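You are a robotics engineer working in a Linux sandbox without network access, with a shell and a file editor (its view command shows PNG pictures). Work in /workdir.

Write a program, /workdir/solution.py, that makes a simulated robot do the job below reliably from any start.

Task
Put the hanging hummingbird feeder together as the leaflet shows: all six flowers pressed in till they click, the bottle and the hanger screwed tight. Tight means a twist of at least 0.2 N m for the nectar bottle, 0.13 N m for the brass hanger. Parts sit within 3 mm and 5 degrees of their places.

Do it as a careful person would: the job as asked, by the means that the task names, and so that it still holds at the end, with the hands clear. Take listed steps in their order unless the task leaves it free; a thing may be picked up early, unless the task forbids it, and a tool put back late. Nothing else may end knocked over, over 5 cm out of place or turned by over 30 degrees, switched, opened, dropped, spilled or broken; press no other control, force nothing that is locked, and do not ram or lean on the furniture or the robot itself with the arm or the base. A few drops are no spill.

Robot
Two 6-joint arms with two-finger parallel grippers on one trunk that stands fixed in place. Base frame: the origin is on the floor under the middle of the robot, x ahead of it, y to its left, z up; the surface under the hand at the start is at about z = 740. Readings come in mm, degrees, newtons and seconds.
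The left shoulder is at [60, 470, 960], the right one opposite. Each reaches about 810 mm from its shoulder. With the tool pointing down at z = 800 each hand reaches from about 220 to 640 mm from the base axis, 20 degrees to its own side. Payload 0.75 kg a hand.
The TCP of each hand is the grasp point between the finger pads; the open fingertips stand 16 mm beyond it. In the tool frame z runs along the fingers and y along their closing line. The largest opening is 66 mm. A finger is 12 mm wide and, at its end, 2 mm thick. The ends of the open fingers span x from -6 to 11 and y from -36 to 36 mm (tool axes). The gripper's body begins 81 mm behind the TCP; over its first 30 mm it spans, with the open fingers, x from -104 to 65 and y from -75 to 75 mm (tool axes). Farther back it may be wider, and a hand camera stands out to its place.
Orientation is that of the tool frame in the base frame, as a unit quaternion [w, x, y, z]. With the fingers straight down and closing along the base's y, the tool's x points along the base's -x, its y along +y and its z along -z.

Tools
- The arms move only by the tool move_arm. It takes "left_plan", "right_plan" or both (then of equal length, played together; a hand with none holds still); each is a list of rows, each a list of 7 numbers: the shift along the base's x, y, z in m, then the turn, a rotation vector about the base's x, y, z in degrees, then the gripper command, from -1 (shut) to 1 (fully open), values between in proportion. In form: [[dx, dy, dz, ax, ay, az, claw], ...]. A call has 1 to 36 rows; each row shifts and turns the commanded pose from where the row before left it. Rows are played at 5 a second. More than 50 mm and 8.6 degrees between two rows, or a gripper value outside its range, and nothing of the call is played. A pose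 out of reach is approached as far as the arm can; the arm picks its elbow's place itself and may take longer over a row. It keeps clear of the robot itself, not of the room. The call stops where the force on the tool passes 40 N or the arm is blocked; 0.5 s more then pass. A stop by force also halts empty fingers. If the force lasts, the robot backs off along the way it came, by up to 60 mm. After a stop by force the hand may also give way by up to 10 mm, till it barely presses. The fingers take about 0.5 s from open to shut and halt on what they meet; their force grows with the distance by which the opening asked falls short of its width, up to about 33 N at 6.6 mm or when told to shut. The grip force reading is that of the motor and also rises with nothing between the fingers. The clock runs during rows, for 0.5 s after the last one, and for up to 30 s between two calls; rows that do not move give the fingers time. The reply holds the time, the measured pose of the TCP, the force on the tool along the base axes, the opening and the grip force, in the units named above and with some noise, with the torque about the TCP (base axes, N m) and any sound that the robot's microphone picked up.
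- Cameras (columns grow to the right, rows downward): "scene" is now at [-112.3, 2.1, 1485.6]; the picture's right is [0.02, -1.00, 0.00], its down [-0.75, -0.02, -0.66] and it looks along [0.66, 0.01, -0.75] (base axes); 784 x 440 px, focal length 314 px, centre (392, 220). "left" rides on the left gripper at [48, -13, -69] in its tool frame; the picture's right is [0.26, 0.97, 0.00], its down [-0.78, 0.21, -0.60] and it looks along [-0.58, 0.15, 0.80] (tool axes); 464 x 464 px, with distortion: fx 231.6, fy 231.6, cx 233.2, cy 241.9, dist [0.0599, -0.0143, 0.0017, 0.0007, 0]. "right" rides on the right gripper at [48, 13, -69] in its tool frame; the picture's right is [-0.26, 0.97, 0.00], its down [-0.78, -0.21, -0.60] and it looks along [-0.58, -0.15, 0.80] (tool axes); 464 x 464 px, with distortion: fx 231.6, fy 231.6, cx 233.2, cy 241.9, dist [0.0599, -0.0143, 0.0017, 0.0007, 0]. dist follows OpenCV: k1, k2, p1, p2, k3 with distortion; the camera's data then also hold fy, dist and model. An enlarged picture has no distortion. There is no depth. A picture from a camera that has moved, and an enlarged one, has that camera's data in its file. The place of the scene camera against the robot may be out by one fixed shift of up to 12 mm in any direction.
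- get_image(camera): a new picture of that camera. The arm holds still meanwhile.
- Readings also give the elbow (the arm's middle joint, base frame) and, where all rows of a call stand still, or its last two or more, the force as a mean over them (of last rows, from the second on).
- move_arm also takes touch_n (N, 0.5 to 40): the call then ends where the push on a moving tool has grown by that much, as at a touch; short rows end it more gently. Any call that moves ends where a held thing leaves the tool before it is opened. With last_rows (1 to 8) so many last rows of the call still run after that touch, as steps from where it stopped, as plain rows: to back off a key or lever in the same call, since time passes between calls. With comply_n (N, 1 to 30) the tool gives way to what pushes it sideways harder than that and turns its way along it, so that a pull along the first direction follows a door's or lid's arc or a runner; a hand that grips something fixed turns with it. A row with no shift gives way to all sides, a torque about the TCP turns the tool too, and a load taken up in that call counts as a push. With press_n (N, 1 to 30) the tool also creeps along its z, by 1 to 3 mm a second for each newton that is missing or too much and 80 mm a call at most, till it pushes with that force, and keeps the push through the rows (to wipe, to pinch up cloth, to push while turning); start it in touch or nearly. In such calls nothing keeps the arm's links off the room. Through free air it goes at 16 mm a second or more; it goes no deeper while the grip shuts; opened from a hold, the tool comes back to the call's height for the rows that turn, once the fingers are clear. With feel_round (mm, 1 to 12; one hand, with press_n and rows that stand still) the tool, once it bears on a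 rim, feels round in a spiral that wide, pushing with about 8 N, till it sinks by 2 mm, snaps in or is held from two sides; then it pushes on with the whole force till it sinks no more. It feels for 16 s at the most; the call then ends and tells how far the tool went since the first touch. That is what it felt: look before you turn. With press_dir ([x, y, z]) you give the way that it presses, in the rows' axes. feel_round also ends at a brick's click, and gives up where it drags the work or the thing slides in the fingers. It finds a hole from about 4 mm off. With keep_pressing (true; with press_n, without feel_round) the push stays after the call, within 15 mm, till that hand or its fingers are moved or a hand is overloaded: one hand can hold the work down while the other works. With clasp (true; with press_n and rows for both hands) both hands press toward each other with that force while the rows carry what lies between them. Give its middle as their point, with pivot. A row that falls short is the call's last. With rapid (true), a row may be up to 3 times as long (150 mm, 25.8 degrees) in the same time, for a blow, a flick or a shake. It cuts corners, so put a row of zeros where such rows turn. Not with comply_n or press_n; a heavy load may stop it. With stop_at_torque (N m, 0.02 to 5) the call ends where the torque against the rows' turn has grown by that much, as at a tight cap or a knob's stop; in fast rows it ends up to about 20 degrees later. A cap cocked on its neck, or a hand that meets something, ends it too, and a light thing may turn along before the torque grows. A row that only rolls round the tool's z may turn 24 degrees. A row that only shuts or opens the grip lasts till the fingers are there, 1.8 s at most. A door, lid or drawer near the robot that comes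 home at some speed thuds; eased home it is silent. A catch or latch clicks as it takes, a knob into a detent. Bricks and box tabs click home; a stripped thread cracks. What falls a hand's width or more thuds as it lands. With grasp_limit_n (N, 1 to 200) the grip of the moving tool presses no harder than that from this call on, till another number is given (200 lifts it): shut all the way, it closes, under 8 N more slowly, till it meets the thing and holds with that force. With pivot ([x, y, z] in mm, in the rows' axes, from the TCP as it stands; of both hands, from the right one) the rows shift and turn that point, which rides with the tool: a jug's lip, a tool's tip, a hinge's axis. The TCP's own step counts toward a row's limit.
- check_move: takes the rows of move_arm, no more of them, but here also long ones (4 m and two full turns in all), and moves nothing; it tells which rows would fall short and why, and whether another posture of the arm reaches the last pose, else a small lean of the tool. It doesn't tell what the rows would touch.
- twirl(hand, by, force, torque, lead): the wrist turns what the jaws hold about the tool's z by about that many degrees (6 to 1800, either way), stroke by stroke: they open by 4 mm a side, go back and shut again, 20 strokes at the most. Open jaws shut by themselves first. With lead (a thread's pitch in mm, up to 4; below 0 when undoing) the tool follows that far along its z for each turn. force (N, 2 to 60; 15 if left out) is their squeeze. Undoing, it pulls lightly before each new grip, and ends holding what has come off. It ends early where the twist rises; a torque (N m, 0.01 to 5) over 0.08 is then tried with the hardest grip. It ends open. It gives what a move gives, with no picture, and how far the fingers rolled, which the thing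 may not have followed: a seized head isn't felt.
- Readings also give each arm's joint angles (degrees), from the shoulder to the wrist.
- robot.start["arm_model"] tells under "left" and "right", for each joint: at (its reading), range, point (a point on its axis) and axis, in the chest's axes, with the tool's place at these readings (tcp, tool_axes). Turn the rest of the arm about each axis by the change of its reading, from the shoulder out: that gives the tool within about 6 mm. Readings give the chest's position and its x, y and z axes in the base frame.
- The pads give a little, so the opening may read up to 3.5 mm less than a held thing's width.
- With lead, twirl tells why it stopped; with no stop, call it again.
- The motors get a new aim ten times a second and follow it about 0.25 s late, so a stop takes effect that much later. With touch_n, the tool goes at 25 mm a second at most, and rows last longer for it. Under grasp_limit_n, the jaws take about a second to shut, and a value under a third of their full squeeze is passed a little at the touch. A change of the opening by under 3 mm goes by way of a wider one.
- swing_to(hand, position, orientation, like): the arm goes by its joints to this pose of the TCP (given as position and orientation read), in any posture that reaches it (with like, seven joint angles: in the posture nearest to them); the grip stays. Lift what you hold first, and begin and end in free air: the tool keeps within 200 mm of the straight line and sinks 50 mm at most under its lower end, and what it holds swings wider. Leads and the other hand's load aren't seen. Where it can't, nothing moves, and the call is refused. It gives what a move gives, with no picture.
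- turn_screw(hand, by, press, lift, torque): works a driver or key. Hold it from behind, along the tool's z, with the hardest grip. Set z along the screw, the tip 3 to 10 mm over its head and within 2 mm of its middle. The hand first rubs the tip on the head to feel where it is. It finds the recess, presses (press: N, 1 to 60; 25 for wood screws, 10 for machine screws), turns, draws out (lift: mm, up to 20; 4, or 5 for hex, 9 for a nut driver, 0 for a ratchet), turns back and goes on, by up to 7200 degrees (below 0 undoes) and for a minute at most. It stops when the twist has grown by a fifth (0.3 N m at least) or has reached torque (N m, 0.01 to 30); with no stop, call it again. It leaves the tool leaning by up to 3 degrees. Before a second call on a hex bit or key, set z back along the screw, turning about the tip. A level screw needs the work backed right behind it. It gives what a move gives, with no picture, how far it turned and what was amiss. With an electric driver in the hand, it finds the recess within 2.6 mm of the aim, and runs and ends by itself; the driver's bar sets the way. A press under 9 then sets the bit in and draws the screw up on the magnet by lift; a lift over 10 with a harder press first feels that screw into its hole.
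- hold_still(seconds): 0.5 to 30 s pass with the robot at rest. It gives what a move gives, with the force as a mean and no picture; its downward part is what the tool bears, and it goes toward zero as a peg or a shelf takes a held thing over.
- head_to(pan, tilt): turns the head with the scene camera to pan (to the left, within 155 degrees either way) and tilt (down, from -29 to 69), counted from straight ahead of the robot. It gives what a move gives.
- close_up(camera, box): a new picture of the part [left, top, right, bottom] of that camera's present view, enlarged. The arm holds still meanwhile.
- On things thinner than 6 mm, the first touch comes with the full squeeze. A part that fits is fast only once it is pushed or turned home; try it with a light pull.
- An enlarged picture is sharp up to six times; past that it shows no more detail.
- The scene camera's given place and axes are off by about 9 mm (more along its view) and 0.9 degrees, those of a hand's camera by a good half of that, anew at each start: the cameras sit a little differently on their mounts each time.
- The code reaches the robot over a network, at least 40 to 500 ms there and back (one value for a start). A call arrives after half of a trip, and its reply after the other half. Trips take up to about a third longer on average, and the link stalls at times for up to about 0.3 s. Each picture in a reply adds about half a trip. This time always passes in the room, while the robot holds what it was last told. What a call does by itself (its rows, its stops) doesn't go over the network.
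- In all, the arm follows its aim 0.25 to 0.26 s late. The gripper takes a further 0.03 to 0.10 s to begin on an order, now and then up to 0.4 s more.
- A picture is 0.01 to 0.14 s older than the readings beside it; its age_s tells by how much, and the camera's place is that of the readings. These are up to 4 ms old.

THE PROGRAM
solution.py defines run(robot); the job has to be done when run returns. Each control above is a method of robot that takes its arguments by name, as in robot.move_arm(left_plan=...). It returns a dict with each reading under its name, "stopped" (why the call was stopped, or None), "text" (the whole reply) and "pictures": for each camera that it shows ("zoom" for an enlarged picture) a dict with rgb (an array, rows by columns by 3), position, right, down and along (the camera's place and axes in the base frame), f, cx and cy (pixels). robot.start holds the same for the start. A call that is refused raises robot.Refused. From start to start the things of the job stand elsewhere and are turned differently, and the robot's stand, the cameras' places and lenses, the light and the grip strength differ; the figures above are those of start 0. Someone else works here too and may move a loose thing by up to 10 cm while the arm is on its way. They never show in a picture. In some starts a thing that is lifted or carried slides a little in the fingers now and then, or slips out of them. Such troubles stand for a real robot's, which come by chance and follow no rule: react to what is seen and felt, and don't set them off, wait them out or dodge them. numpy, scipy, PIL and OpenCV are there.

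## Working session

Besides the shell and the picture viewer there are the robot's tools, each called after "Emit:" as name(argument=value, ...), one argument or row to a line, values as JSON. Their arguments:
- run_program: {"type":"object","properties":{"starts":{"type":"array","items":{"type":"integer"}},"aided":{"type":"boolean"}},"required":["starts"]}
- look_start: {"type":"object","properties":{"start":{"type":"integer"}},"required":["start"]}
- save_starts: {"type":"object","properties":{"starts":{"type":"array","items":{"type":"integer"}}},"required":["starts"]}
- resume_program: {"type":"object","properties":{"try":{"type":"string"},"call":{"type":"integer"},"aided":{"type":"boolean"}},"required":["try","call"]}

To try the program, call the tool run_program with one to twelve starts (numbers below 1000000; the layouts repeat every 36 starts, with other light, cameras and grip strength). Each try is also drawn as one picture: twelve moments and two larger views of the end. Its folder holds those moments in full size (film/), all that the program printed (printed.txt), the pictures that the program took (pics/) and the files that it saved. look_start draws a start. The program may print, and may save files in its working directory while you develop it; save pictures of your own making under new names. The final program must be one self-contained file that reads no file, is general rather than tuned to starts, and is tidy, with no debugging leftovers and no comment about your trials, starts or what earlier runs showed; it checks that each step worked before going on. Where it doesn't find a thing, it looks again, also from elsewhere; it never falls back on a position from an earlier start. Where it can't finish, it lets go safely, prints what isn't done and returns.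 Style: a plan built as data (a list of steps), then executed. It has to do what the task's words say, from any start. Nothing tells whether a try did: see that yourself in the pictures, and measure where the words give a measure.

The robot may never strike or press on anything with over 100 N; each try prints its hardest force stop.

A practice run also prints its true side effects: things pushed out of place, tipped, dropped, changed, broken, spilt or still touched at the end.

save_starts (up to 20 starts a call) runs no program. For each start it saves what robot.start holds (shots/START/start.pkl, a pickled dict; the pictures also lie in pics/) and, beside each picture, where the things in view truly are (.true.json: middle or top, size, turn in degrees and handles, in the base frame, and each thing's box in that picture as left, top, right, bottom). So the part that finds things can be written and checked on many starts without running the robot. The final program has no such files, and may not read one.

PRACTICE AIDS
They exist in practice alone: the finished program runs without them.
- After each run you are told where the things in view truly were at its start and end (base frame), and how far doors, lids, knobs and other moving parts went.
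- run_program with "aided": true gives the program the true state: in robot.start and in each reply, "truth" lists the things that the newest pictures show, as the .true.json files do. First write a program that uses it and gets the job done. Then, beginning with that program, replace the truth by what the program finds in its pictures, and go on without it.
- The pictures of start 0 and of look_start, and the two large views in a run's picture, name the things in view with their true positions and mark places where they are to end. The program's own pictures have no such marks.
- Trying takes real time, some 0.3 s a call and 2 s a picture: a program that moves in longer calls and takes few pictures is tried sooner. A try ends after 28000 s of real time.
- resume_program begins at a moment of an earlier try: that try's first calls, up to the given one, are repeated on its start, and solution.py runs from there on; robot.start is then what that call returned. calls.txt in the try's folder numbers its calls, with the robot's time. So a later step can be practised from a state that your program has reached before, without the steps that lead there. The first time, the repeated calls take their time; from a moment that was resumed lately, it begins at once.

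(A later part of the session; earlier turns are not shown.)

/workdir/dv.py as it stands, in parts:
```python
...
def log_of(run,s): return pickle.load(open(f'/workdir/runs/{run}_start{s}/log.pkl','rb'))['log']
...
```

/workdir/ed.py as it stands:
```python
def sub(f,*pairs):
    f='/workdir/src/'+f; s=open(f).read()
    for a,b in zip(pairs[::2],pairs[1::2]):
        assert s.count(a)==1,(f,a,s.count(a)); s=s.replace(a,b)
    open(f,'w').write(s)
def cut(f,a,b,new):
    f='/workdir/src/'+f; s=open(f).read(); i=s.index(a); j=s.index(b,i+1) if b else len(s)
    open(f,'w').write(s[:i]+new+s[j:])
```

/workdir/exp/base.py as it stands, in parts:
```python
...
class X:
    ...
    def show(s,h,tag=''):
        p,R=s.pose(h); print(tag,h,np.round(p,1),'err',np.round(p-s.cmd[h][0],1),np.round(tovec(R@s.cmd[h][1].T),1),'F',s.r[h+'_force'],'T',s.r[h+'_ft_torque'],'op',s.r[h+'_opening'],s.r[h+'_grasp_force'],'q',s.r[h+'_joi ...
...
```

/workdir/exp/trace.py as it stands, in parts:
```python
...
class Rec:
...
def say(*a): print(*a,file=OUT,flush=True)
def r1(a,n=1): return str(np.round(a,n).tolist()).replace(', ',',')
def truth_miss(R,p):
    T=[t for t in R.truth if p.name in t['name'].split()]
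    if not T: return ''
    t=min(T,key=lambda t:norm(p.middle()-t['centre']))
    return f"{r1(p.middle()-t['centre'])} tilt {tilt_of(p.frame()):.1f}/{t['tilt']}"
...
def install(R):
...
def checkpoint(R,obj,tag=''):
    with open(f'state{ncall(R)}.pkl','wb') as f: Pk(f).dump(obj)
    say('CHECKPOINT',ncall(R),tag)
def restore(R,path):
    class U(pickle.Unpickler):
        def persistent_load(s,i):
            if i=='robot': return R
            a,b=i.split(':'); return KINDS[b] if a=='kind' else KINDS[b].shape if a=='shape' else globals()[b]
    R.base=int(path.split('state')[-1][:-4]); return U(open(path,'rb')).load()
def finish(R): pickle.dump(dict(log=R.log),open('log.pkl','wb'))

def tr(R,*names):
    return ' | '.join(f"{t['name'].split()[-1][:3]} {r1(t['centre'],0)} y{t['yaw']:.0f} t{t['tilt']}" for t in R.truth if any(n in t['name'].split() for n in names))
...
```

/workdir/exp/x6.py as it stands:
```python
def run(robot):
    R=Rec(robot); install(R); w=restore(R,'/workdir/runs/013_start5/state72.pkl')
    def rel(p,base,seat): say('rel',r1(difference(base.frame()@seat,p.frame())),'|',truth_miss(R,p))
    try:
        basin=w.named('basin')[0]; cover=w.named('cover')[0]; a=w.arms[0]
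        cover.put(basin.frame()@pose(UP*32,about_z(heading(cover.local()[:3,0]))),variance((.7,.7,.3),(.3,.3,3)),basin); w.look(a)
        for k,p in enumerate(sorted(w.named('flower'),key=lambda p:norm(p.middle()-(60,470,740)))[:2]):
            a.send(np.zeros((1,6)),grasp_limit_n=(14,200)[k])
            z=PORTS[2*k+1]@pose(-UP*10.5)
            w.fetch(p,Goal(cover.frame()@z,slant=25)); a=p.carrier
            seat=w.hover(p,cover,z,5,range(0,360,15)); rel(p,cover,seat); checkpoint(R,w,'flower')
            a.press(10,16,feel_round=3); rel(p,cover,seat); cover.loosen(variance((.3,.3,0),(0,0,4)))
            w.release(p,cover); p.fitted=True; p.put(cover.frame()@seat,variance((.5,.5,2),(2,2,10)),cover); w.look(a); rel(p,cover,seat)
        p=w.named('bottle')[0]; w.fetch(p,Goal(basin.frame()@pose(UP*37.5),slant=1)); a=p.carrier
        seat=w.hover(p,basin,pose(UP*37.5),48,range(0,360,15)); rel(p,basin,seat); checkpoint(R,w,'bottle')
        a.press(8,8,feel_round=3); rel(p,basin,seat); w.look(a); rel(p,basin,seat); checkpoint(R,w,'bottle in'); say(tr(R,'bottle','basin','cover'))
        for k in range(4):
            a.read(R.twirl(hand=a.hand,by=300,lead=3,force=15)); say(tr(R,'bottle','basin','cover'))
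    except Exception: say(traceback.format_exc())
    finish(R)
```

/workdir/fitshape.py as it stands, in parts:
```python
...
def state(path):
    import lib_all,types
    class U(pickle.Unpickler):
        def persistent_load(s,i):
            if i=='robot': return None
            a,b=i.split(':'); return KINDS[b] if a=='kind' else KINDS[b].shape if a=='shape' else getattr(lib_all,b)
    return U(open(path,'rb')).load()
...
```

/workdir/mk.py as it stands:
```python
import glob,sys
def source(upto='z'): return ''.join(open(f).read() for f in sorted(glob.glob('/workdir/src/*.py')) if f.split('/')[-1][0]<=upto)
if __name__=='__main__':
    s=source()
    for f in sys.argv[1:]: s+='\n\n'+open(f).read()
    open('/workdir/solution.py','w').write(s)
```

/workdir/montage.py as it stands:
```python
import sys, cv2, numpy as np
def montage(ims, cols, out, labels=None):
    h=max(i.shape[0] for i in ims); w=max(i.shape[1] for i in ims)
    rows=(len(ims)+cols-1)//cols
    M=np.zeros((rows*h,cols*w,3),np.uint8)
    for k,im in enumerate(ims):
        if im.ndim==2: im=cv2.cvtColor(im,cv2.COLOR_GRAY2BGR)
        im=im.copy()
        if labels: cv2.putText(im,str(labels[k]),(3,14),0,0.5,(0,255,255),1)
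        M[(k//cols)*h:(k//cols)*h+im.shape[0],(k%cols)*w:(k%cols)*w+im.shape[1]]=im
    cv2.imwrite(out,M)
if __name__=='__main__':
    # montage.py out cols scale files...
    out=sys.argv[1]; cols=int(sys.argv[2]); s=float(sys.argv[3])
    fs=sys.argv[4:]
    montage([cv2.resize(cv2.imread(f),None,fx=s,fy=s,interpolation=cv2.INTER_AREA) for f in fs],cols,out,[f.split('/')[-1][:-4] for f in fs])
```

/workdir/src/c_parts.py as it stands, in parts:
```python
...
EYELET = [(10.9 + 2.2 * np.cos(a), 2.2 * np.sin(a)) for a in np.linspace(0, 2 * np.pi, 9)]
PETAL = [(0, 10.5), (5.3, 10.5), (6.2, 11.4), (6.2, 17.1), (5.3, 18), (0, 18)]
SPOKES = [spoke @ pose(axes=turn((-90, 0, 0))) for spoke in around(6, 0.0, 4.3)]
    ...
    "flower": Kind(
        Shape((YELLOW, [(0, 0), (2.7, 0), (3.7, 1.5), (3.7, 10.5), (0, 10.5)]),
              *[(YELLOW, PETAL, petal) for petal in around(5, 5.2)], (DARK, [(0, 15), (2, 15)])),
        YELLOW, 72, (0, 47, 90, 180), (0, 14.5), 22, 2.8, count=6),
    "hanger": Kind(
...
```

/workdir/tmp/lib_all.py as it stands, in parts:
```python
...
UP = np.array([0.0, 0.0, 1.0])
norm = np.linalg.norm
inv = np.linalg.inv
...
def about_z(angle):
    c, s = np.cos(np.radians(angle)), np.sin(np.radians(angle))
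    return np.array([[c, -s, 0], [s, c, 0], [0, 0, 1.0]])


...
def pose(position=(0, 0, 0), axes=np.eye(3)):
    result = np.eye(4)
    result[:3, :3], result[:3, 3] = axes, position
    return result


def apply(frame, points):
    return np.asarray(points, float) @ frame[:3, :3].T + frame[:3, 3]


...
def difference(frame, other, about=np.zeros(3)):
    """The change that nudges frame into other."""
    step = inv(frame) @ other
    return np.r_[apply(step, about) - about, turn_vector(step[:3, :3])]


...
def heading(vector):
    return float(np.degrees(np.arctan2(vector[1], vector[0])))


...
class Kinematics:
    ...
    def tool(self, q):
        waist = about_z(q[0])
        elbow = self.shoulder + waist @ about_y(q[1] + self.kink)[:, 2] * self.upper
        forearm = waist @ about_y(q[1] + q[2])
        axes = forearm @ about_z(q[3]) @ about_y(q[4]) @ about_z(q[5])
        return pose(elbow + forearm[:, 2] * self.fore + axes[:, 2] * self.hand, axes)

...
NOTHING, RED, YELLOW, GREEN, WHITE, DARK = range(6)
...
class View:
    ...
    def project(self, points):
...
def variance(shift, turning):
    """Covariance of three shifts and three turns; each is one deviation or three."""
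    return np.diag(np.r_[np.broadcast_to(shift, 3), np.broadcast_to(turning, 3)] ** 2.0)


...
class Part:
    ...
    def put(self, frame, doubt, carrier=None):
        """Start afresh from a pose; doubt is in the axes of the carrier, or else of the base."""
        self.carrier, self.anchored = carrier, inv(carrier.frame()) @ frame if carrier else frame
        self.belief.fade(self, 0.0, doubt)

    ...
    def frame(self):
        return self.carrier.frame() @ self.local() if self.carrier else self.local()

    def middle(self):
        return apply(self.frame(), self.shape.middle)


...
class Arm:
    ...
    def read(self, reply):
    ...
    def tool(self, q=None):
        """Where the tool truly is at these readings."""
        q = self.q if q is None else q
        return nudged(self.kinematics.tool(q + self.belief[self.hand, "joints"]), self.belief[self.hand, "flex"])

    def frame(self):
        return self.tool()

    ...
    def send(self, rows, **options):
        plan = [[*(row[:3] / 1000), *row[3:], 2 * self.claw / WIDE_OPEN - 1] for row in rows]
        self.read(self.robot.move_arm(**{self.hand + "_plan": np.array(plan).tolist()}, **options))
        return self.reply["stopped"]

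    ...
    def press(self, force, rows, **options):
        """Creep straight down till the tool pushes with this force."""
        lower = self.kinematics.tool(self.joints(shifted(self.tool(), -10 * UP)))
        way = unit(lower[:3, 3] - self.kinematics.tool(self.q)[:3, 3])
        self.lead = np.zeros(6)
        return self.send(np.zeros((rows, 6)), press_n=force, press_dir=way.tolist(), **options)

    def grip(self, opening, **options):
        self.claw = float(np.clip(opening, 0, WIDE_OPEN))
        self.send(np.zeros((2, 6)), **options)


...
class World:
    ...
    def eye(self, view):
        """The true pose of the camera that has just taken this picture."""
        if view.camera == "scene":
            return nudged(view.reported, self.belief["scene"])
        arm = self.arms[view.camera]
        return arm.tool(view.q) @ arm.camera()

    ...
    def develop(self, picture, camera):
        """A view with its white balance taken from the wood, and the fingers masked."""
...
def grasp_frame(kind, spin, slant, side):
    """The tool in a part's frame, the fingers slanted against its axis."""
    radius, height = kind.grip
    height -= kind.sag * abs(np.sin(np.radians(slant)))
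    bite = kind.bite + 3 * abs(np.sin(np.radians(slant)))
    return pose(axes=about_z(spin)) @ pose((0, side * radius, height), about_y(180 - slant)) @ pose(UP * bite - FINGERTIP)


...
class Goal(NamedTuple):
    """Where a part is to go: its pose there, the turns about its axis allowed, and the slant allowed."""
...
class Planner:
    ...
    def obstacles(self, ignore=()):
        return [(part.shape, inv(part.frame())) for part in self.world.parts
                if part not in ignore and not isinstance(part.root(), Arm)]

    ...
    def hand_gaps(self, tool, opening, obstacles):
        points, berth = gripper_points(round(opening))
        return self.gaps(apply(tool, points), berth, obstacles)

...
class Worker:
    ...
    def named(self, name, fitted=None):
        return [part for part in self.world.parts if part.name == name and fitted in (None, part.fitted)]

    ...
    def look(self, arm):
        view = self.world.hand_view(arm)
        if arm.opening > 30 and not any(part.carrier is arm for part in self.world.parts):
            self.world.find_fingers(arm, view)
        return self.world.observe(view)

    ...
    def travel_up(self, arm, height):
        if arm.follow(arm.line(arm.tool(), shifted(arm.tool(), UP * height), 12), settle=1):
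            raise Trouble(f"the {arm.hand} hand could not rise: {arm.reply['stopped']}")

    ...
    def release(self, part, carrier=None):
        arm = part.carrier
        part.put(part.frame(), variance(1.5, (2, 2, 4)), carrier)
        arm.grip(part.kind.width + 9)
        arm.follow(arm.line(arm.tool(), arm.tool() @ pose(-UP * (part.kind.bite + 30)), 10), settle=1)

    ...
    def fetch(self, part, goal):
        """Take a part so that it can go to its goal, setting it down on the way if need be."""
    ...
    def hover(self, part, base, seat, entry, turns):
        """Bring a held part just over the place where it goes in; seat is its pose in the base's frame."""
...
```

View /workdir/tmp/m.png

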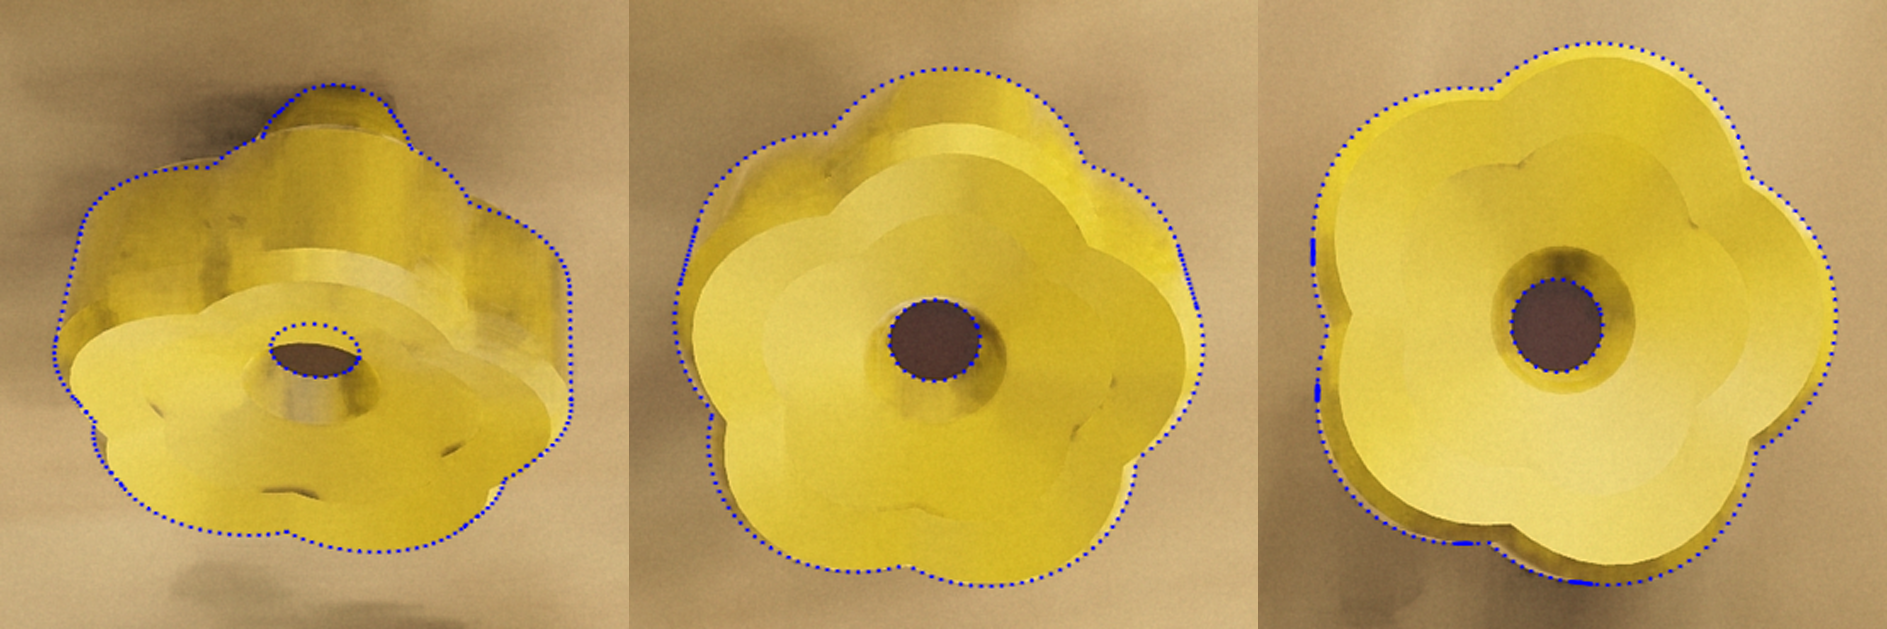

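```bash
cd /workdir && python3 - <<'E'
from ed import *
sub('c_parts.py','PETAL = [(0, 10.5), (5.3, 10.5), (6.2, 11.4), (6.2, 17.1), (5.3, 18), (0, 18)]','PETAL = [(0, 10.4), (6.4, 10.4), (6.5, 16.7), (5.5, 18), (0, 18)]',
'(DARK, [(0, 15), (2, 15)])','(DARK, [(0, 13.6), (2, 13.6)])','[(0, 0), (2.7, 0), (3.7, 1.5), (3.7, 10.5), (0, 10.5)]','[(0, 0), (2.7, 0), (3.6, 1.5), (3.6, 10.4), (0, 10.4)]','(0, 14.5), 22, 2.8','(0, 14.5), 22.4, 2.8')
E
cat > f5.py <<'E'
from fitshape import *
w=state('runs/016_start5/state93.pkl'); W=w.world; P=w.planner
for s in W.slabs: print(s.top[:3,3].round(),round(heading(s.top[:3,0])),s.half)
p=sorted(w.named('flower'),key=lambda p:norm(p.middle()-(455,125,749)))[0]
for spin in range(0,180,30): print(spin,P.hand_gaps(p.frame()@grasp_frame(p.kind,spin,0,1),30,P.obstacles()).round(1))
L=log_of('013',5); Z=[r['pictures']['zoom'] for n,k,r in L if n=='close_up']; print([k for n,k,r in L if n=='close_up'])
v=W.develop(dict(Z[0],rgb=np.hstack([np.vstack([Z[2*i]['rgb'],Z[2*i+1]['rgb']]) for i in range(len(Z)//2)])),'scene')
im=np.clip(v.rgb,0,255).astype(np.uint8)[:,:,::-1].copy()
for s in W.slabs:
    c=np.array([[1,1,0],[1,-1,0],[-1,-1,0],[-1,1,0]])*[*s.half,0]; cv2.polylines(im,[v.project(apply(inv(W.eye(v))@s.top,c)).round().astype(np.int32)],True,(255,0,0),1)
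cv2.imwrite('tmp/m.png',im[150:800,400:1900]); print(im.shape)
E
python3 f5.py
```

```text
[400. 635. 749.] 2 (130, 120)
[452. 636. 759.] 2 (7, 100)
[348. 634. 759.] 2 (7, 100)
[415.  50. 749.] 0 (130, 120)
[357. -25. 761.] 0 (64, 41)
[492. 112. 765.] 0 (31, 31)
0 [ 20.9 160.9 316.  332.7 355.8  11.9  88.5  -4.1   3.4 100. ]
30 [ 20.9 160.8 306.4 322.2 331.6  11.9  86.6  -4.1   3.4 100. ]
60 [ 20.9 185.9 321.5 341.8 338.8  11.9  88.6  -0.1   3.5 100. ]
90 [ 20.9 166.7 294.1 313.3 344.2  11.9  90.4  -4.    3.6 100. ]
120 [ 20.9 157.9 276.6 291.7 304.6  11.9  90.   -4.    3.5 100. ]
150 [ 20.9 175.1 291.3 312.1 307.6  11.9  91.4  -4.    3.4 100. ]
[{'camera': 'scene', 'box': [33.0, 101.0, 229.0, 211.0]}, {'camera': 'scene', 'box': [33.0, 211.0, 229.0, 321.0]}, {'camera': 'scene', 'box': [229.0, 101.0, 425.0, 211.0]}, {'camera': 'scene', 'box': [229.0, 211.0, 425.0, 321.0]}, {'camera': 'scene', 'box': [425.0, 101.0, 621.0, 211.0]}, {'camera': 'scene', 'box': [425.0, 211.0, 621.0, 321.0]}]
(880, 2352, 3)
```

View /workdir/tmp/m.png

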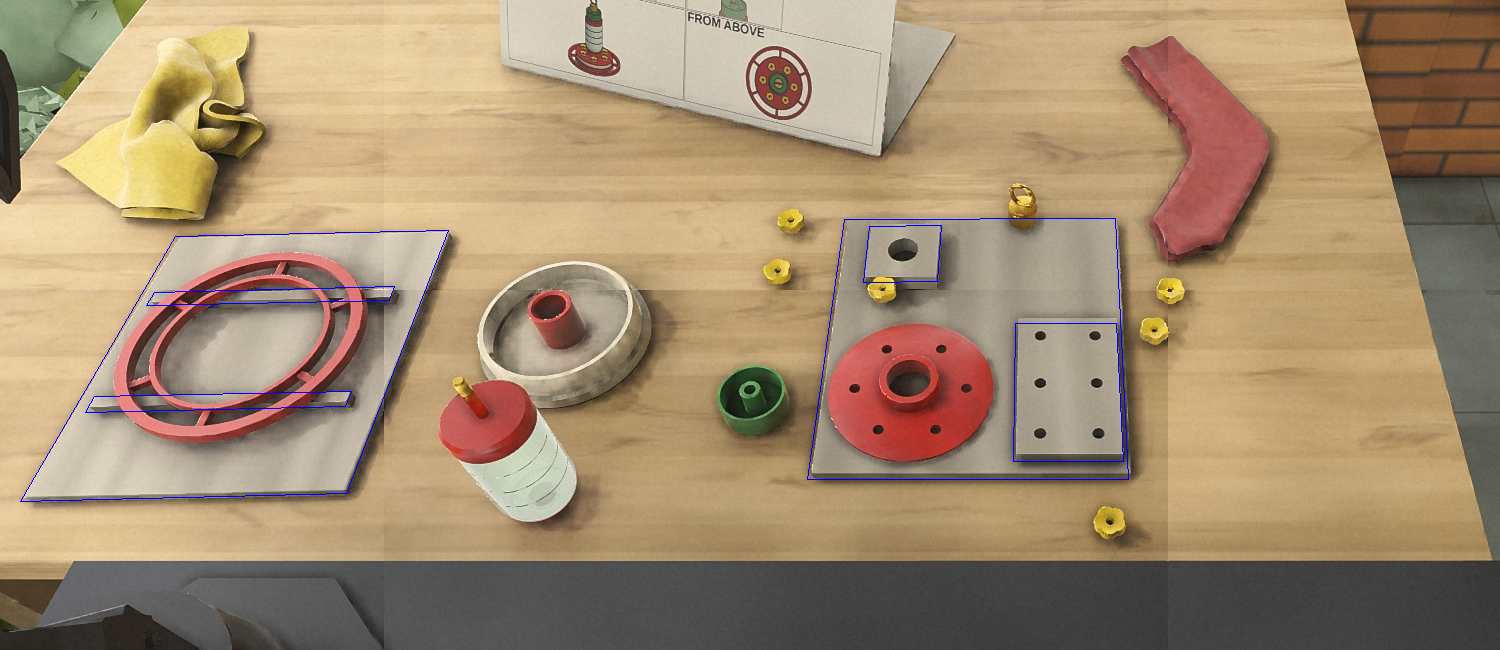

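```bash
cd /workdir && python3 - <<'E'
s=open('exp/x6.py').read()
a=s.index("        for k,p in enumerate"); b=s.index("        p=w.named('bottle')")
s=s[:a]+s[b:]
s=s.replace("a.press(8,8,feel_round=3)","a.press(8,16,feel_round=3)")
open('exp/x6.py','w').write(s)
E
python3 mk.py exp/trace.py exp/x6.py; cat > show.sh <<'E'
#!/bin/bash
# show.sh RUN [from-pattern]: trace without plain moves
sed -n "/${2:-.}/,\$p" /workdir/runs/$1/trace.txt | cut -c1-${3:-300} | grep -v 'move_ [lr] rows [0-9]*  tcp.*open [0-9.]* $'
E
chmod +x show.sh
```

```text
(no output)
```

Emit:
resume_program(
  try="runs/013_start5",
  call=72,
  aided=true,
)

```text
start 5: the program ran to its end; ended at 263 s after 26 calls; force stops 0; side effects: none; picture: runs/017_start5/film.png
truly, at the start (base frame, mm): feeder basin middle [418.0, 384.0, 764.0], turned 7.0 degrees; perch ring middle [402.0, 635.0, 763.0], turned -89.0 degrees; feeder cover middle [362.0, 96.0, 758.0], turned -90.0 degrees; ant moat middle [353.0, 219.0, 753.0], turned 162.0 degrees; feeder flower middle [460.0, -114.0, 749.0], turned -167.0 degrees; feeder flower middle [455.0, 125.0, 758.0], turned 41.0 degrees; feeder flower middle [418.0, -98.0, 749.0], turned 130.0 degrees; feeder flower middle [482.0, 218.0, 749.0], turned 176.0 degrees; feeder flower middle [540.0, 215.0, 749.0], turned 145.0 degrees; feeder flower middle [245.0, -56.0, 749.0], turned -101.0 degrees; nectar bottle middle [268.0, 360.0, 821.0], turned -165.0 degrees; brass hanger middle [546.0, 10.0, 770.0], turned -118.0 degrees; right feeder parts board middle [418.0, 46.0, 752.0], turned -90.0 degrees; left feeder parts board middle [402.0, 635.0, 749.0], turned -89.0 degrees
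truly, at the end (base frame, mm): feeder basin middle [428.0, 396.0, 764.0], turned -106.0 degrees; perch ring middle [427.0, 396.0, 756.0], turned 125.0 degrees; feeder cover middle [428.0, 396.0, 781.0], turned -177.0 degrees; ant moat middle [353.0, 219.0, 753.0], turned 162.0 degrees; feeder flower middle [460.0, -114.0, 749.0], turned -167.0 degrees; feeder flower middle [455.0, 125.0, 758.0], turned 41.0 degrees; feeder flower middle [418.0, -98.0, 749.0], turned 130.0 degrees; feeder flower middle [482.0, 218.0, 749.0], turned 176.0 degrees; feeder flower middle [540.0, 215.0, 749.0], turned 145.0 degrees; feeder flower middle [245.0, -56.0, 749.0], turned -101.0 degrees; nectar bottle middle [428.0, 396.0, 858.0], turned 88.0 degrees; brass hanger middle [546.0, 10.0, 770.0], turned -118.0 degrees; left feeder parts board middle [402.0, 635.0, 749.0], turned -89.0 degrees; feeder leaflet middle [790.0, 313.0, 873.0], turned -109.0 degrees; right feeder parts board middle [418.0, 46.0, 752.0], turned -90.0 degrees
```

```bash
cd /workdir; ./show.sh 017_start5 . 420
```

```text
  look#73 l RIN bas COV
       rin [1.6,0.9,0.4] tilt 1.1/0 | bas [1.3,1.0,0.4] tilt 0.2/0 | cov [0.1,0.6,0.7] tilt 0.3/0
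fetch bottle  @73 cpu 1
pick bottle left spin 330 slant 0 cost 5 @73 cpu 2
  look#75 l RIN BOT bas COV MOA FLO FLO FLO
       bot [1.5,1.2,-0.5] tilt 0.4/0
  look#77 l RIN BOT COV MOA HAN FLO FLO FLO
       bot [1.7,1.0,-0.5] tilt 0.3/0
  look#83 l RIN BOT* HAN FLO FLO FLO
       bot [2.0,0.9,-1.5] tilt 0.5/0
hover bottle basin    @83 cpu 4
  look#85 l RIN BOT* COV MOA
       bot [1.6,1.2,-2.6] tilt 1.0/1
  look#87 l RIN BOT* COV MOA
       rin [1.8,1.0,0.4] tilt 0.9/0 | bot [1.6,0.6,-2.5] tilt 0.5/1 | cov [0.7,0.7,0.4] tilt 0.4/0
  look#92 l RIN BOT* COV MOA
       rin [1.8,1.0,0.4] tilt 0.9/0 | bot [0.8,1.0,-2.4] tilt 0.2/1 | cov [0.8,0.8,0.3] tilt 0.4/0
rel [1.0,0.6,13.8,-0.2,0.1,0.3] | [0.8,1.0,-2.4] tilt 0.2/1
CHECKPOINT 92 bottle
    #93 move_ l rows 16 {'press_n': 8, 'feel_round': 3} tcp [424.2,386.5,899.6] F [9.0,-4.0,12.0] open 56.7 went: [1.4, 2.0, -1.0]
rel [5.5,-1.0,5.2,-1.2,-1.3,-0.6] | [1.5,0.3,-3.1] tilt 1.6/0
  look#94 l rin BOT* cov MOA
       rin [-2.2,-1.0,-0.6] tilt 0.9/0 | bot [1.4,0.8,-3.1] tilt 1.3/0 | cov [-2.2,-1.2,0.3] tilt 0.4/0
rel [5.2,-0.1,5.2,-0.9,-1.1,-0.4] | [1.4,0.8,-3.1] tilt 1.3/0
CHECKPOINT 94 bottle in
bas [422.0,386.0,764.0] y9 t0 | cov [421.0,387.0,781.0] y-63 t0 | bot [422.0,386.0,867.0] y-153 t0
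    #95 twirl l rows 0 {'by': 300, 'lead': 3, 'force': 15} tcp [423.1,389.3,898.6] F [-0.0,0.0,-0.0] open 65.9 fingers rolled: 300.0 strokes: 3
bas [422.0,390.0,764.0] y-36 t0 | cov [422.0,391.0,781.0] y-107 t0 | bot [422.0,390.0,865.0] y-93 t0
    #96 twirl l rows 0 {'by': 300, 'lead': 3, 'force': 15} tcp [424.4,393.4,897.2] F [-0.0,1.0,0.0] open 65.9 fingers rolled: 300.0 strokes: 3
bas [423.0,393.0,764.0] y-46 t0 | cov [423.0,393.0,781.0] y-118 t0 | bot [423.0,393.0,863.0] y-33 t0
    #97 twirl l rows 0 {'by': 300, 'lead': 3, 'force': 15} tcp [427.4,394.8,899.1] F [-4.0,1.0,-1.0] open 65.9 fingers rolled: 300.0 strokes: 3
bas [424.0,394.0,764.0] y-48 t0 | cov [425.0,395.0,781.0] y-119 t0 | bot [424.0,394.0,860.0] y27 t0
    #98 twirl l rows 0 {'by': 300, 'lead': 3, 'force': 15} tcp [428.4,394.2,899.2] F [-0.0,0.0,-0.0] open 65.9 fingers rolled: 300.0 strokes: 3
bas [428.0,396.0,764.0] y-106 t0 | cov [428.0,396.0,781.0] y-177 t0 | bot [428.0,396.0,858.0] y88 t0
```

```bash
cd /workdir && python3 - <<'E'
from dv import *
montage([cv2.imread(f'runs/017_start5/look{n:04d}.jpg') for n in (75,77,85,92)],4,'tmp/m.png')
E
cat > exp/x7.py <<'E'
def roll(a,deg,n,**o):
    ax=a.kinematics.tool(a.q)[:3,2]; return a.send([np.r_[0,0,0,ax*deg/n]]*n+[np.zeros(6)]*o.pop('still',0),**o)
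def run(robot):
    R=Rec(robot); install(R); w=restore(R,'/workdir/runs/017_start5/state94.pkl'); R.base=98; a=w.arms[0]; a.read(robot.start); a.claw=66
    def rel(p,base,seat): say('rel',r1(difference(base.frame()@seat,p.frame())),'|',truth_miss(R,p))
    def st(*n):
        y={t['name'].split()[-1]:t for t in R.truth}; say('q6',r1(a.q[5]),'T',a.reply['left_ft_torque'],[v for k,v in a.reply.items() if 'mean' in k and 'left' in k],tr(R,*n))
    try:
        basin=w.named('basin')[0]; p=w.named('bottle')[0]
        basin.put(pose((428,396,740),about_z(-113)@basin.frame()[:3,:3]),variance((1.5,1.5,.3),(.2,.2,3))); p.put(basin.frame()@pose(UP*37.3),variance(.3,.3),basin); p.fitted=True
        roll(a,-60-a.q[5],6,still=2); w.look(a); st('bottle','basin')
        a.grip(0); a.press(14,6); st('bottle','basin')
        for k in range(12): roll(a,6,2,still=2); st('bottle','basin')
        a.press(1,5); a.grip(66); st('bottle','basin'); w.travel_up(a,60); w.look(a); st('bottle','basin'); checkpoint(R,w)
        for name,entry,z in (('moat',162,125.9),('hanger',162,152)):
            m=w.named(name)[0]; w.planner.site=basin.frame()[:3,3]
            w.fetch(m,Goal(p.frame()@pose(UP*z),slant=1)); a=m.carrier
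            seat=w.hover(m,p,pose(UP*z),entry,range(0,360,15)); rel(m,p,seat); checkpoint(R,w,name)
            a.press(3,12); rel(m,p,seat); say(tr(R,name,'bottle'))
            if name=='hanger' or (inv(p.frame())@m.frame())[2,3]>158: a.press(5,36,feel_round=3); rel(m,p,seat); say(tr(R,name,'bottle'))
            if name=='moat':
                a.press(3,12); rel(m,p,seat); w.release(m,p); m.put(p.frame()@seat,variance(.5,1),p); m.fitted=True; w.look(a)
        checkpoint(R,w)
        for k in range(4): a.read(R.twirl(hand='left',by=360,lead=2,force=15)); st('hanger','bottle','basin')
    except Exception: say(traceback.format_exc())
    finish(R)
E
python3 mk.py exp/trace.py exp/x7.py
```

```text
(no output)
```

View /workdir/tmp/m.png

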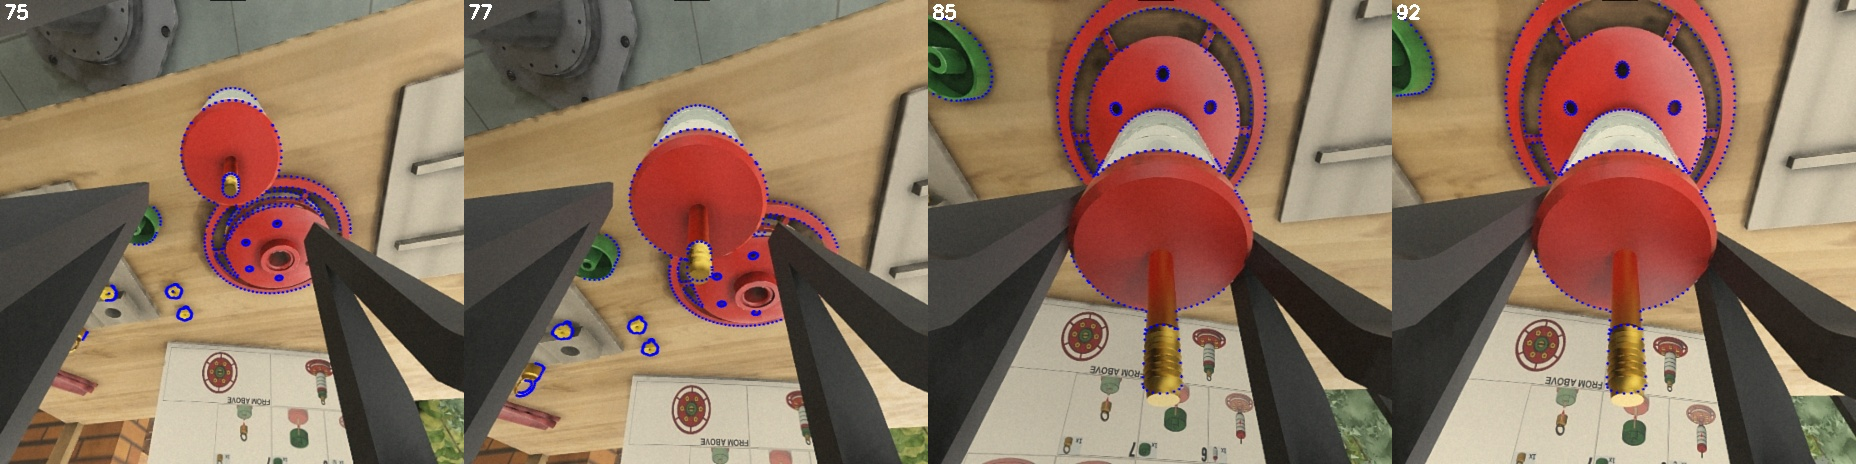

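Emit:
resume_program(
  try="runs/017_start5",
  call=98,
  aided=true,
)

```text
start 5: the program ran to its end; ended at 263 s after 1 calls; force stops 0; side effects: none; picture: runs/018_start5/film.png
truly, at the start (base frame, mm): feeder basin middle [418.0, 384.0, 764.0], turned 7.0 degrees; perch ring middle [402.0, 635.0, 763.0], turned -89.0 degrees; feeder cover middle [362.0, 96.0, 758.0], turned -90.0 degrees; ant moat middle [353.0, 219.0, 753.0], turned 162.0 degrees; feeder flower middle [460.0, -114.0, 749.0], turned -167.0 degrees; feeder flower middle [455.0, 125.0, 758.0], turned 41.0 degrees; feeder flower middle [418.0, -98.0, 749.0], turned 130.0 degrees; feeder flower middle [482.0, 218.0, 749.0], turned 176.0 degrees; feeder flower middle [540.0, 215.0, 749.0], turned 145.0 degrees; feeder flower middle [245.0, -56.0, 749.0], turned -101.0 degrees; nectar bottle middle [268.0, 360.0, 821.0], turned -165.0 degrees; brass hanger middle [546.0, 10.0, 770.0], turned -118.0 degrees; right feeder parts board middle [418.0, 46.0, 752.0], turned -90.0 degrees; left feeder parts board middle [402.0, 635.0, 749.0], turned -89.0 degrees
truly, at the end (base frame, mm): feeder basin middle [428.0, 396.0, 764.0], turned -106.0 degrees; perch ring middle [427.0, 396.0, 756.0], turned 125.0 degrees; feeder cover middle [428.0, 396.0, 781.0], turned -177.0 degrees; ant moat middle [353.0, 219.0, 753.0], turned 162.0 degrees; feeder flower middle [460.0, -114.0, 749.0], turned -167.0 degrees; feeder flower middle [455.0, 125.0, 758.0], turned 41.0 degrees; feeder flower middle [418.0, -98.0, 749.0], turned 130.0 degrees; feeder flower middle [482.0, 218.0, 749.0], turned 176.0 degrees; feeder flower middle [540.0, 215.0, 749.0], turned 145.0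 degrees; feeder flower middle [245.0, -56.0, 749.0], turned -101.0 degrees; nectar bottle middle [428.0, 396.0, 858.0], turned 88.0 degrees; brass hanger middle [546.0, 10.0, 770.0], turned -118.0 degrees; left feeder parts board middle [402.0, 635.0, 749.0], turned -89.0 degrees; feeder leaflet middle [790.0, 313.0, 873.0], turned -109.0 degrees; right feeder parts board middle [418.0, 46.0, 752.0], turned -90.0 degrees
```

```bash
cd /workdir; ./show.sh 018_start5 . 420
```

```text
Traceback (most recent call last):
  File "solution.py", line 1545, in run
    roll(a,-60-a.q[5],6,still=2); w.look(a); st('bottle','basin')
    ~~~~^^^^^^^^^^^^^^^^^^^^^^^^
  File "solution.py", line 1536, in roll
    ax=a.kinematics.tool(a.q)[:3,2]; return a.send([np.r_[0,0,0,ax*deg/n]]*n+[np.zeros(6)]*o.pop('still',0),**o)
                                            ~~~~~~^^^^^^^^^^^^^^^^^^^^^^^^^^^^^^^^^^^^^^^^^^^^^^^^^^^^^^^^^^^^^^
  File "solution.py", line 712, in send
    self.read(self.robot.move_arm(**{self.hand + "_plan": np.array(plan).tolist()}, **options))
              ~~~~~~~~~~~~~~~~~~~^^^^^^^^^^^^^^^^^^^^^^^^^^^^^^^^^^^^^^^^^^^^^^^^^^^^^^^^^^^^^
  File "solution.py", line 1458, in f
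    r=getattr(s.robot,n)(**k); s.log.append((n,k,dict(r)))
Refused: row 1 steps farther than a row can; nothing moved
```

```bash
cd /workdir && sed -i 's/roll(a,-60-a.q\[5\],6,still=2)/roll(a,-60-a.q[5],28,still=2)/' exp/x7.py && python3 mk.py exp/trace.py exp/x7.py
```

```text
(no output)
```

Emit:
resume_program(
  try="runs/017_start5",
  call=98,
  aided=true,
)

```text
start 5: the program ran to its end; ended at 550 s after 80 calls; force stops 0; side effects: feeder moat is still touched; picture: runs/019_start5/film.png
truly, at the start (base frame, mm): feeder basin middle [418.0, 384.0, 764.0], turned 7.0 degrees; perch ring middle [402.0, 635.0, 763.0], turned -89.0 degrees; feeder cover middle [362.0, 96.0, 758.0], turned -90.0 degrees; ant moat middle [353.0, 219.0, 753.0], turned 162.0 degrees; feeder flower middle [460.0, -114.0, 749.0], turned -167.0 degrees; feeder flower middle [455.0, 125.0, 758.0], turned 41.0 degrees; feeder flower middle [418.0, -98.0, 749.0], turned 130.0 degrees; feeder flower middle [482.0, 218.0, 749.0], turned 176.0 degrees; feeder flower middle [540.0, 215.0, 749.0], turned 145.0 degrees; feeder flower middle [245.0, -56.0, 749.0], turned -101.0 degrees; nectar bottle middle [268.0, 360.0, 821.0], turned -165.0 degrees; brass hanger middle [546.0, 10.0, 770.0], turned -118.0 degrees; right feeder parts board middle [418.0, 46.0, 752.0], turned -90.0 degrees; left feeder parts board middle [402.0, 635.0, 749.0], turned -89.0 degrees
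truly, at the end (base frame, mm): feeder basin middle [431.0, 401.0, 764.0], turned 108.0 degrees; perch ring middle [432.0, 401.0, 757.0], turned -20.0 degrees; feeder cover middle [431.0, 401.0, 781.0], turned 38.0 degrees; ant moat middle [431.0, 401.0, 914.0], turned -42.0 degrees; feeder flower middle [460.0, -114.0, 749.0], turned -167.0 degrees; feeder flower middle [455.0, 125.0, 758.0], turned 41.0 degrees; feeder flower middle [418.0, -98.0, 749.0], turned 130.0 degrees; feeder flower middle [482.0, 218.0, 749.0], turned 176.0 degrees; feeder flower middle [540.0, 215.0, 749.0], turned 145.0 degrees; feeder flower middle [245.0, -56.0, 749.0], turned -101.0 degrees; nectar bottle middle [431.0, 401.0, 858.0], turned -58.0 degrees; brass hanger middle [431.0, 401.0, 947.0], turned -28.0 degrees; left feeder parts board middle [402.0, 635.0, 749.0], turned -89.0 degrees; feeder leaflet middle [790.0, 313.0, 873.0], turned -109.0 degrees; right feeder parts board middle [419.0, 46.0, 752.0], turned -90.0 degrees
```

```bash
cd /workdir; ./show.sh 019_start5 . 420
```

```text
  look#100 l RIN BOT COV
       rin [-0.2,0.0,0.4] tilt 1.0/0 | bot [0.2,0.3,-0.0] tilt 0.2/0 | cov [1.0,0.8,-0.3] tilt 0.5/0
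q6 -59.9 T [0.0, -0.04, -0.03] [[-3.11, 0.56, -0.19]] bas [428.0,396.0,764.0] y-106 t0 | bot [428.0,396.0,858.0] y88 t0
    #102 move_ l rows 6 {'press_n': 14} tcp [427.3,393.0,903.7] F [-8.0,1.0,9.0] open 56.7 
q6 -60.1 T [-0.12, -0.23, -0.02] [[-8.77, 1.82, 15.69]] bas [428.0,396.0,764.0] y-106 t0 | bot [428.0,396.0,858.0] y88 t0
q6 -56.9 T [0.45, 0.21, 0.64] [[-4.69, 1.67, 7.27]] bas [429.0,397.0,764.0] y-109 t0 | bot [429.0,397.0,858.0] y86 t0
q6 -51.3 T [0.52, 0.11, 0.71] [[-4.03, 1.47, 8.11]] bas [430.0,397.0,764.0] y-114 t0 | bot [430.0,397.0,858.0] y80 t0
q6 -45.0 T [0.61, 0.18, 0.69] [[-5.5, 2.01, 7.68]] bas [430.0,396.0,764.0] y-121 t0 | bot [430.0,396.0,858.0] y74 t0
q6 -38.9 T [0.55, 0.17, 0.66] [[-3.51, 1.44, 8.12]] bas [430.0,396.0,764.0] y-126 t0 | bot [430.0,396.0,858.0] y68 t0
q6 -32.6 T [0.48, 0.11, 0.59] [[-3.54, 1.18, 8.34]] bas [431.0,395.0,764.0] y-132 t0 | bot [431.0,395.0,858.0] y62 t0
q6 -27.1 T [0.52, 0.11, 0.75] [[-3.5, 1.76, 8.18]] bas [431.0,395.0,764.0] y-138 t0 | bot [431.0,395.0,858.0] y57 t0
q6 -20.7 T [0.52, 0.03, 0.66] [[-3.69, 2.13, 7.37]] bas [431.0,395.0,764.0] y-144 t0 | bot [431.0,395.0,858.0] y51 t0
q6 -14.6 T [0.69, -0.03, 0.67] [[-4.43, 2.35, 7.45]] bas [431.0,396.0,764.0] y-149 t0 | bot [431.0,396.0,858.0] y45 t0
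q6 -8.3 T [0.77, -0.19, 0.59] [[-3.6, 1.85, 8.13]] bas [431.0,396.0,764.0] y-155 t0 | bot [431.0,396.0,858.0] y39 t0
q6 -2.0 T [0.64, -0.28, 0.55] [[-5.14, 3.31, 6.13]] bas [431.0,397.0,764.0] y-161 t0 | bot [431.0,397.0,858.0] y33 t0
q6 3.3 T [0.74, -0.02, 0.68] [[-3.38, 3.54, 8.22]] bas [431.0,397.0,764.0] y-166 t0 | bot [431.0,397.0,858.0] y28 t0
q6 10.3 T [0.54, -0.32, 0.43] [[-4.93, 4.71, 5.94]] bas [430.0,398.0,764.0] y-173 t0 | bot [430.0,398.0,858.0] y21 t0
    #115 move_ l rows 5 {'press_n': 1} tcp [429.2,399.9,901.5] F [-3.0,6.0,1.0] open 56.5 
q6 12.1 T [0.07, 0.02, 0.03] [[-2.27, 2.36, 1.17]] bas [430.0,398.0,764.0] y-173 t0 | bot [430.0,398.0,858.0] y21 t0
  look#118 l RIN BOT cov MOA
       bot [-0.2,-1.2,-0.2] tilt 0.3/0
q6 12.3 T [0.0, -0.12, 0.04] [] bas [430.0,398.0,764.0] y-173 t0 | bot [430.0,398.0,858.0] y21 t0
CHECKPOINT 118 
fetch moat  @118 cpu 2
pick moat left spin 315 slant 0 cost 1 @118 cpu 3
  look#120 l RIN bas MOA HAN flo FLO FLO
       moa [-1.6,-2.3,0.2] tilt 0.2/0
  look#122 l MOA HAN FLO FLO FLO
       moa [-1.7,-2.1,0.2] tilt 0.3/0
  look#128 l rin MOA* HAN FLO
       moa [-0.1,-1.4,0.0] tilt 2.3/0
hover moat bottle    @128 cpu 4
  look#130 l RIN BOT cov MOA* FLO FLO
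       bot [0.1,-1.1,-0.0] tilt 0.2/0 | moa [2.0,-1.2,-0.4] tilt 0.1/3
  look#132 l RIN BOT cov MOA* FLO FLO
       bot [0.1,-1.2,-0.1] tilt 0.1/0 | moa [1.5,-0.9,-0.8] tilt 0.1/3
  look#134 l RIN BOT cov MOA* flo FLO
       bot [0.1,-1.2,-0.1] tilt 0.1/0 | moa [1.8,-0.7,-0.6] tilt 0.3/3
rel [0.2,0.6,43.6,0.2,0.1,0.4] | [1.8,-0.7,-0.6] tilt 0.3/3
CHECKPOINT 134 moat
    #135 move_ l rows 12 {'press_n': 3} tcp [431.6,396.5,955.1] F [3.0,-1.0,2.0] open 50.8 
rel [1.3,-0.0,29.6,0.2,0.2,0.4] | [2.1,-0.6,-0.6] tilt 0.2/3
moa [429.0,398.0,946.0] y-163 t3 | bot [430.0,398.0,858.0] y21 t0
    #136 move_ l rows 12 {'press_n': 3} tcp [431.6,396.2,947.7] F [3.0,-0.0,3.0] open 50.8 
rel [1.1,-0.3,22.2,0.1,0.1,0.3] | [2.1,-0.9,0.0] tilt 0.1/3
release moat bottle @136 cpu 5
  look#139 l RIN BOT cov MOA FLO
       bot [0.1,-1.2,-0.1] tilt 0.1/0 | moa [-0.7,-1.3,2.6] tilt 0.3/0
fetch hanger  @139 cpu 6
pick hanger left spin 255 slant 34 cost 34 @139 cpu 10
  look#141 l HAN flo
       han [-2.4,-3.0,-0.1] tilt 1.7/0
  look#143 l HAN
       han [-2.4,-3.0,-0.1] tilt 1.7/0
  look#149 l HAN*
       han [-3.0,-3.0,0.7] tilt 2.0/1
set_down hanger  @149 cpu 10
  look#151 l HAN* FLO
       han [-1.5,-2.3,0.3] tilt 2.0/3
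release hanger @153 cpu 10
  look#156 l HAN flo
       han [-1.9,-3.0,-0.2] tilt 0.1/0
pick hanger left spin 300 slant 0 cost 5 @156 cpu 12
  look#158 l HAN FLO FLO FLO
       han [-2.3,-1.2,-0.2] tilt 0.0/0
  look#160 l HAN FLO FLO FLO
       han [-2.1,-1.6,-0.2] tilt 0.1/0
  look#166 l HAN* FLO
       han [-1.1,-0.8,0.1] tilt 1.2/1
hover hanger bottle    @166 cpu 13
  look#168 l RIN BOT cov MOA HAN* FLO FLO
       bot [0.4,-1.0,-0.2] tilt 0.1/0 | moa [-0.3,-1.0,2.3] tilt 0.3/0 | han [1.1,-1.0,0.2] tilt 0.9/2
  look#170 l RIN BOT cov MOA HAN* FLO FLO
       bot [0.4,-1.0,-0.3] tilt 0.1/0 | moa [-0.2,-0.9,2.1] tilt 0.3/0 | han [1.8,-1.3,0.2] tilt 0.4/1
  look#172 l RIN BOT cov MOA HAN* FLO FLO
       bot [0.4,-1.0,-0.3] tilt 0.1/0 | moa [-0.1,-0.9,2.0] tilt 0.4/0 | han [1.0,-1.2,1.0] tilt 0.9/2
rel [-0.2,-0.1,13.6,-0.4,-0.8,-0.2] | [1.0,-1.2,1.0] tilt 0.9/2
CHECKPOINT 172 hanger
    #173 move_ l rows 12 {'press_n': 3} tcp [432.2,396.9,949.9] F [1.0,0.0,14.0] open 25.0 
rel [0.7,-0.6,2.8,-0.6,-0.9,-0.3] | [0.9,-0.9,0.3] tilt 1.1/0
bot [430.0,398.0,858.0] y22 t0 | han [430.0,398.0,952.0] y-132 t0
    #174 move_ l rows 36 {'press_n': 5, 'feel_round': 3} tcp [432.8,397.0,949.6] F [-9.0,2.0,6.0] open 24.8 went: [0.6, 0.1, -0.2]
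rel [1.1,-0.9,2.6,-0.2,-0.4,-0.6] | [0.6,-1.7,0.0] tilt 0.5/0
bot [430.0,399.0,858.0] y22 t0 | han [431.0,399.0,952.0] y-130 t0
CHECKPOINT 174 
    #175 twirl l rows 0 {'by': 360, 'lead': 2, 'force': 15} tcp [432.5,397.1,947.7] F [1.0,-1.0,1.0] open 39.5 fingers rolled: 360.0 strokes: 4
q6 0.4 T [0.01, 0.06, -0.02] [[1.02, -0.1, -0.56]] bas [437.0,397.0,764.0] y172 t0 | bot [437.0,397.0,858.0] y6 t0 | han [437.0,397.0,951.0] y-120 t0
    #176 twirl l rows 0 {'by': 360, 'lead': 2, 'force': 15} tcp [435.1,397.7,944.2] F [1.0,-1.0,-0.0] open 38.4 fingers rolled: 360.0 strokes: 4
q6 -0.8 T [0.02, 0.05, 0.04] [[0.81, 0.08, -0.8]] bas [431.0,401.0,764.0] y161 t0 | bot [431.0,401.0,858.0] y-5 t0 | han [431.0,401.0,949.0] y-118 t0
    #177 twirl l rows 0 {'by': 360, 'lead': 2, 'force': 15} tcp [433.3,398.8,939.7] F [2.0,1.0,0.0] open 65.9 fingers rolled: 360.0 strokes: 4
q6 -2.6 T [-0.09, 0.01, 0.0] [[1.12, 0.03, 0.08]] bas [429.0,401.0,764.0] y72 t0 | bot [429.0,401.0,858.0] y-94 t0 | han [429.0,401.0,948.0] y-117 t0
    #178 twirl l rows 0 {'by': 360, 'lead': 2, 'force': 15} tcp [432.2,400.7,935.9] F [-2.0,0.0,-3.0] open 39.3 stopped: the force on the tool changed by as much as was asked fingers rolled: 330.0 strokes: 3
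q6 -32.1 T [0.0, -0.13, -0.01] [] bas [431.0,401.0,764.0] y108 t0 | bot [431.0,401.0,858.0] y-58 t0 | han [431.0,401.0,947.0] y-28 t0
```

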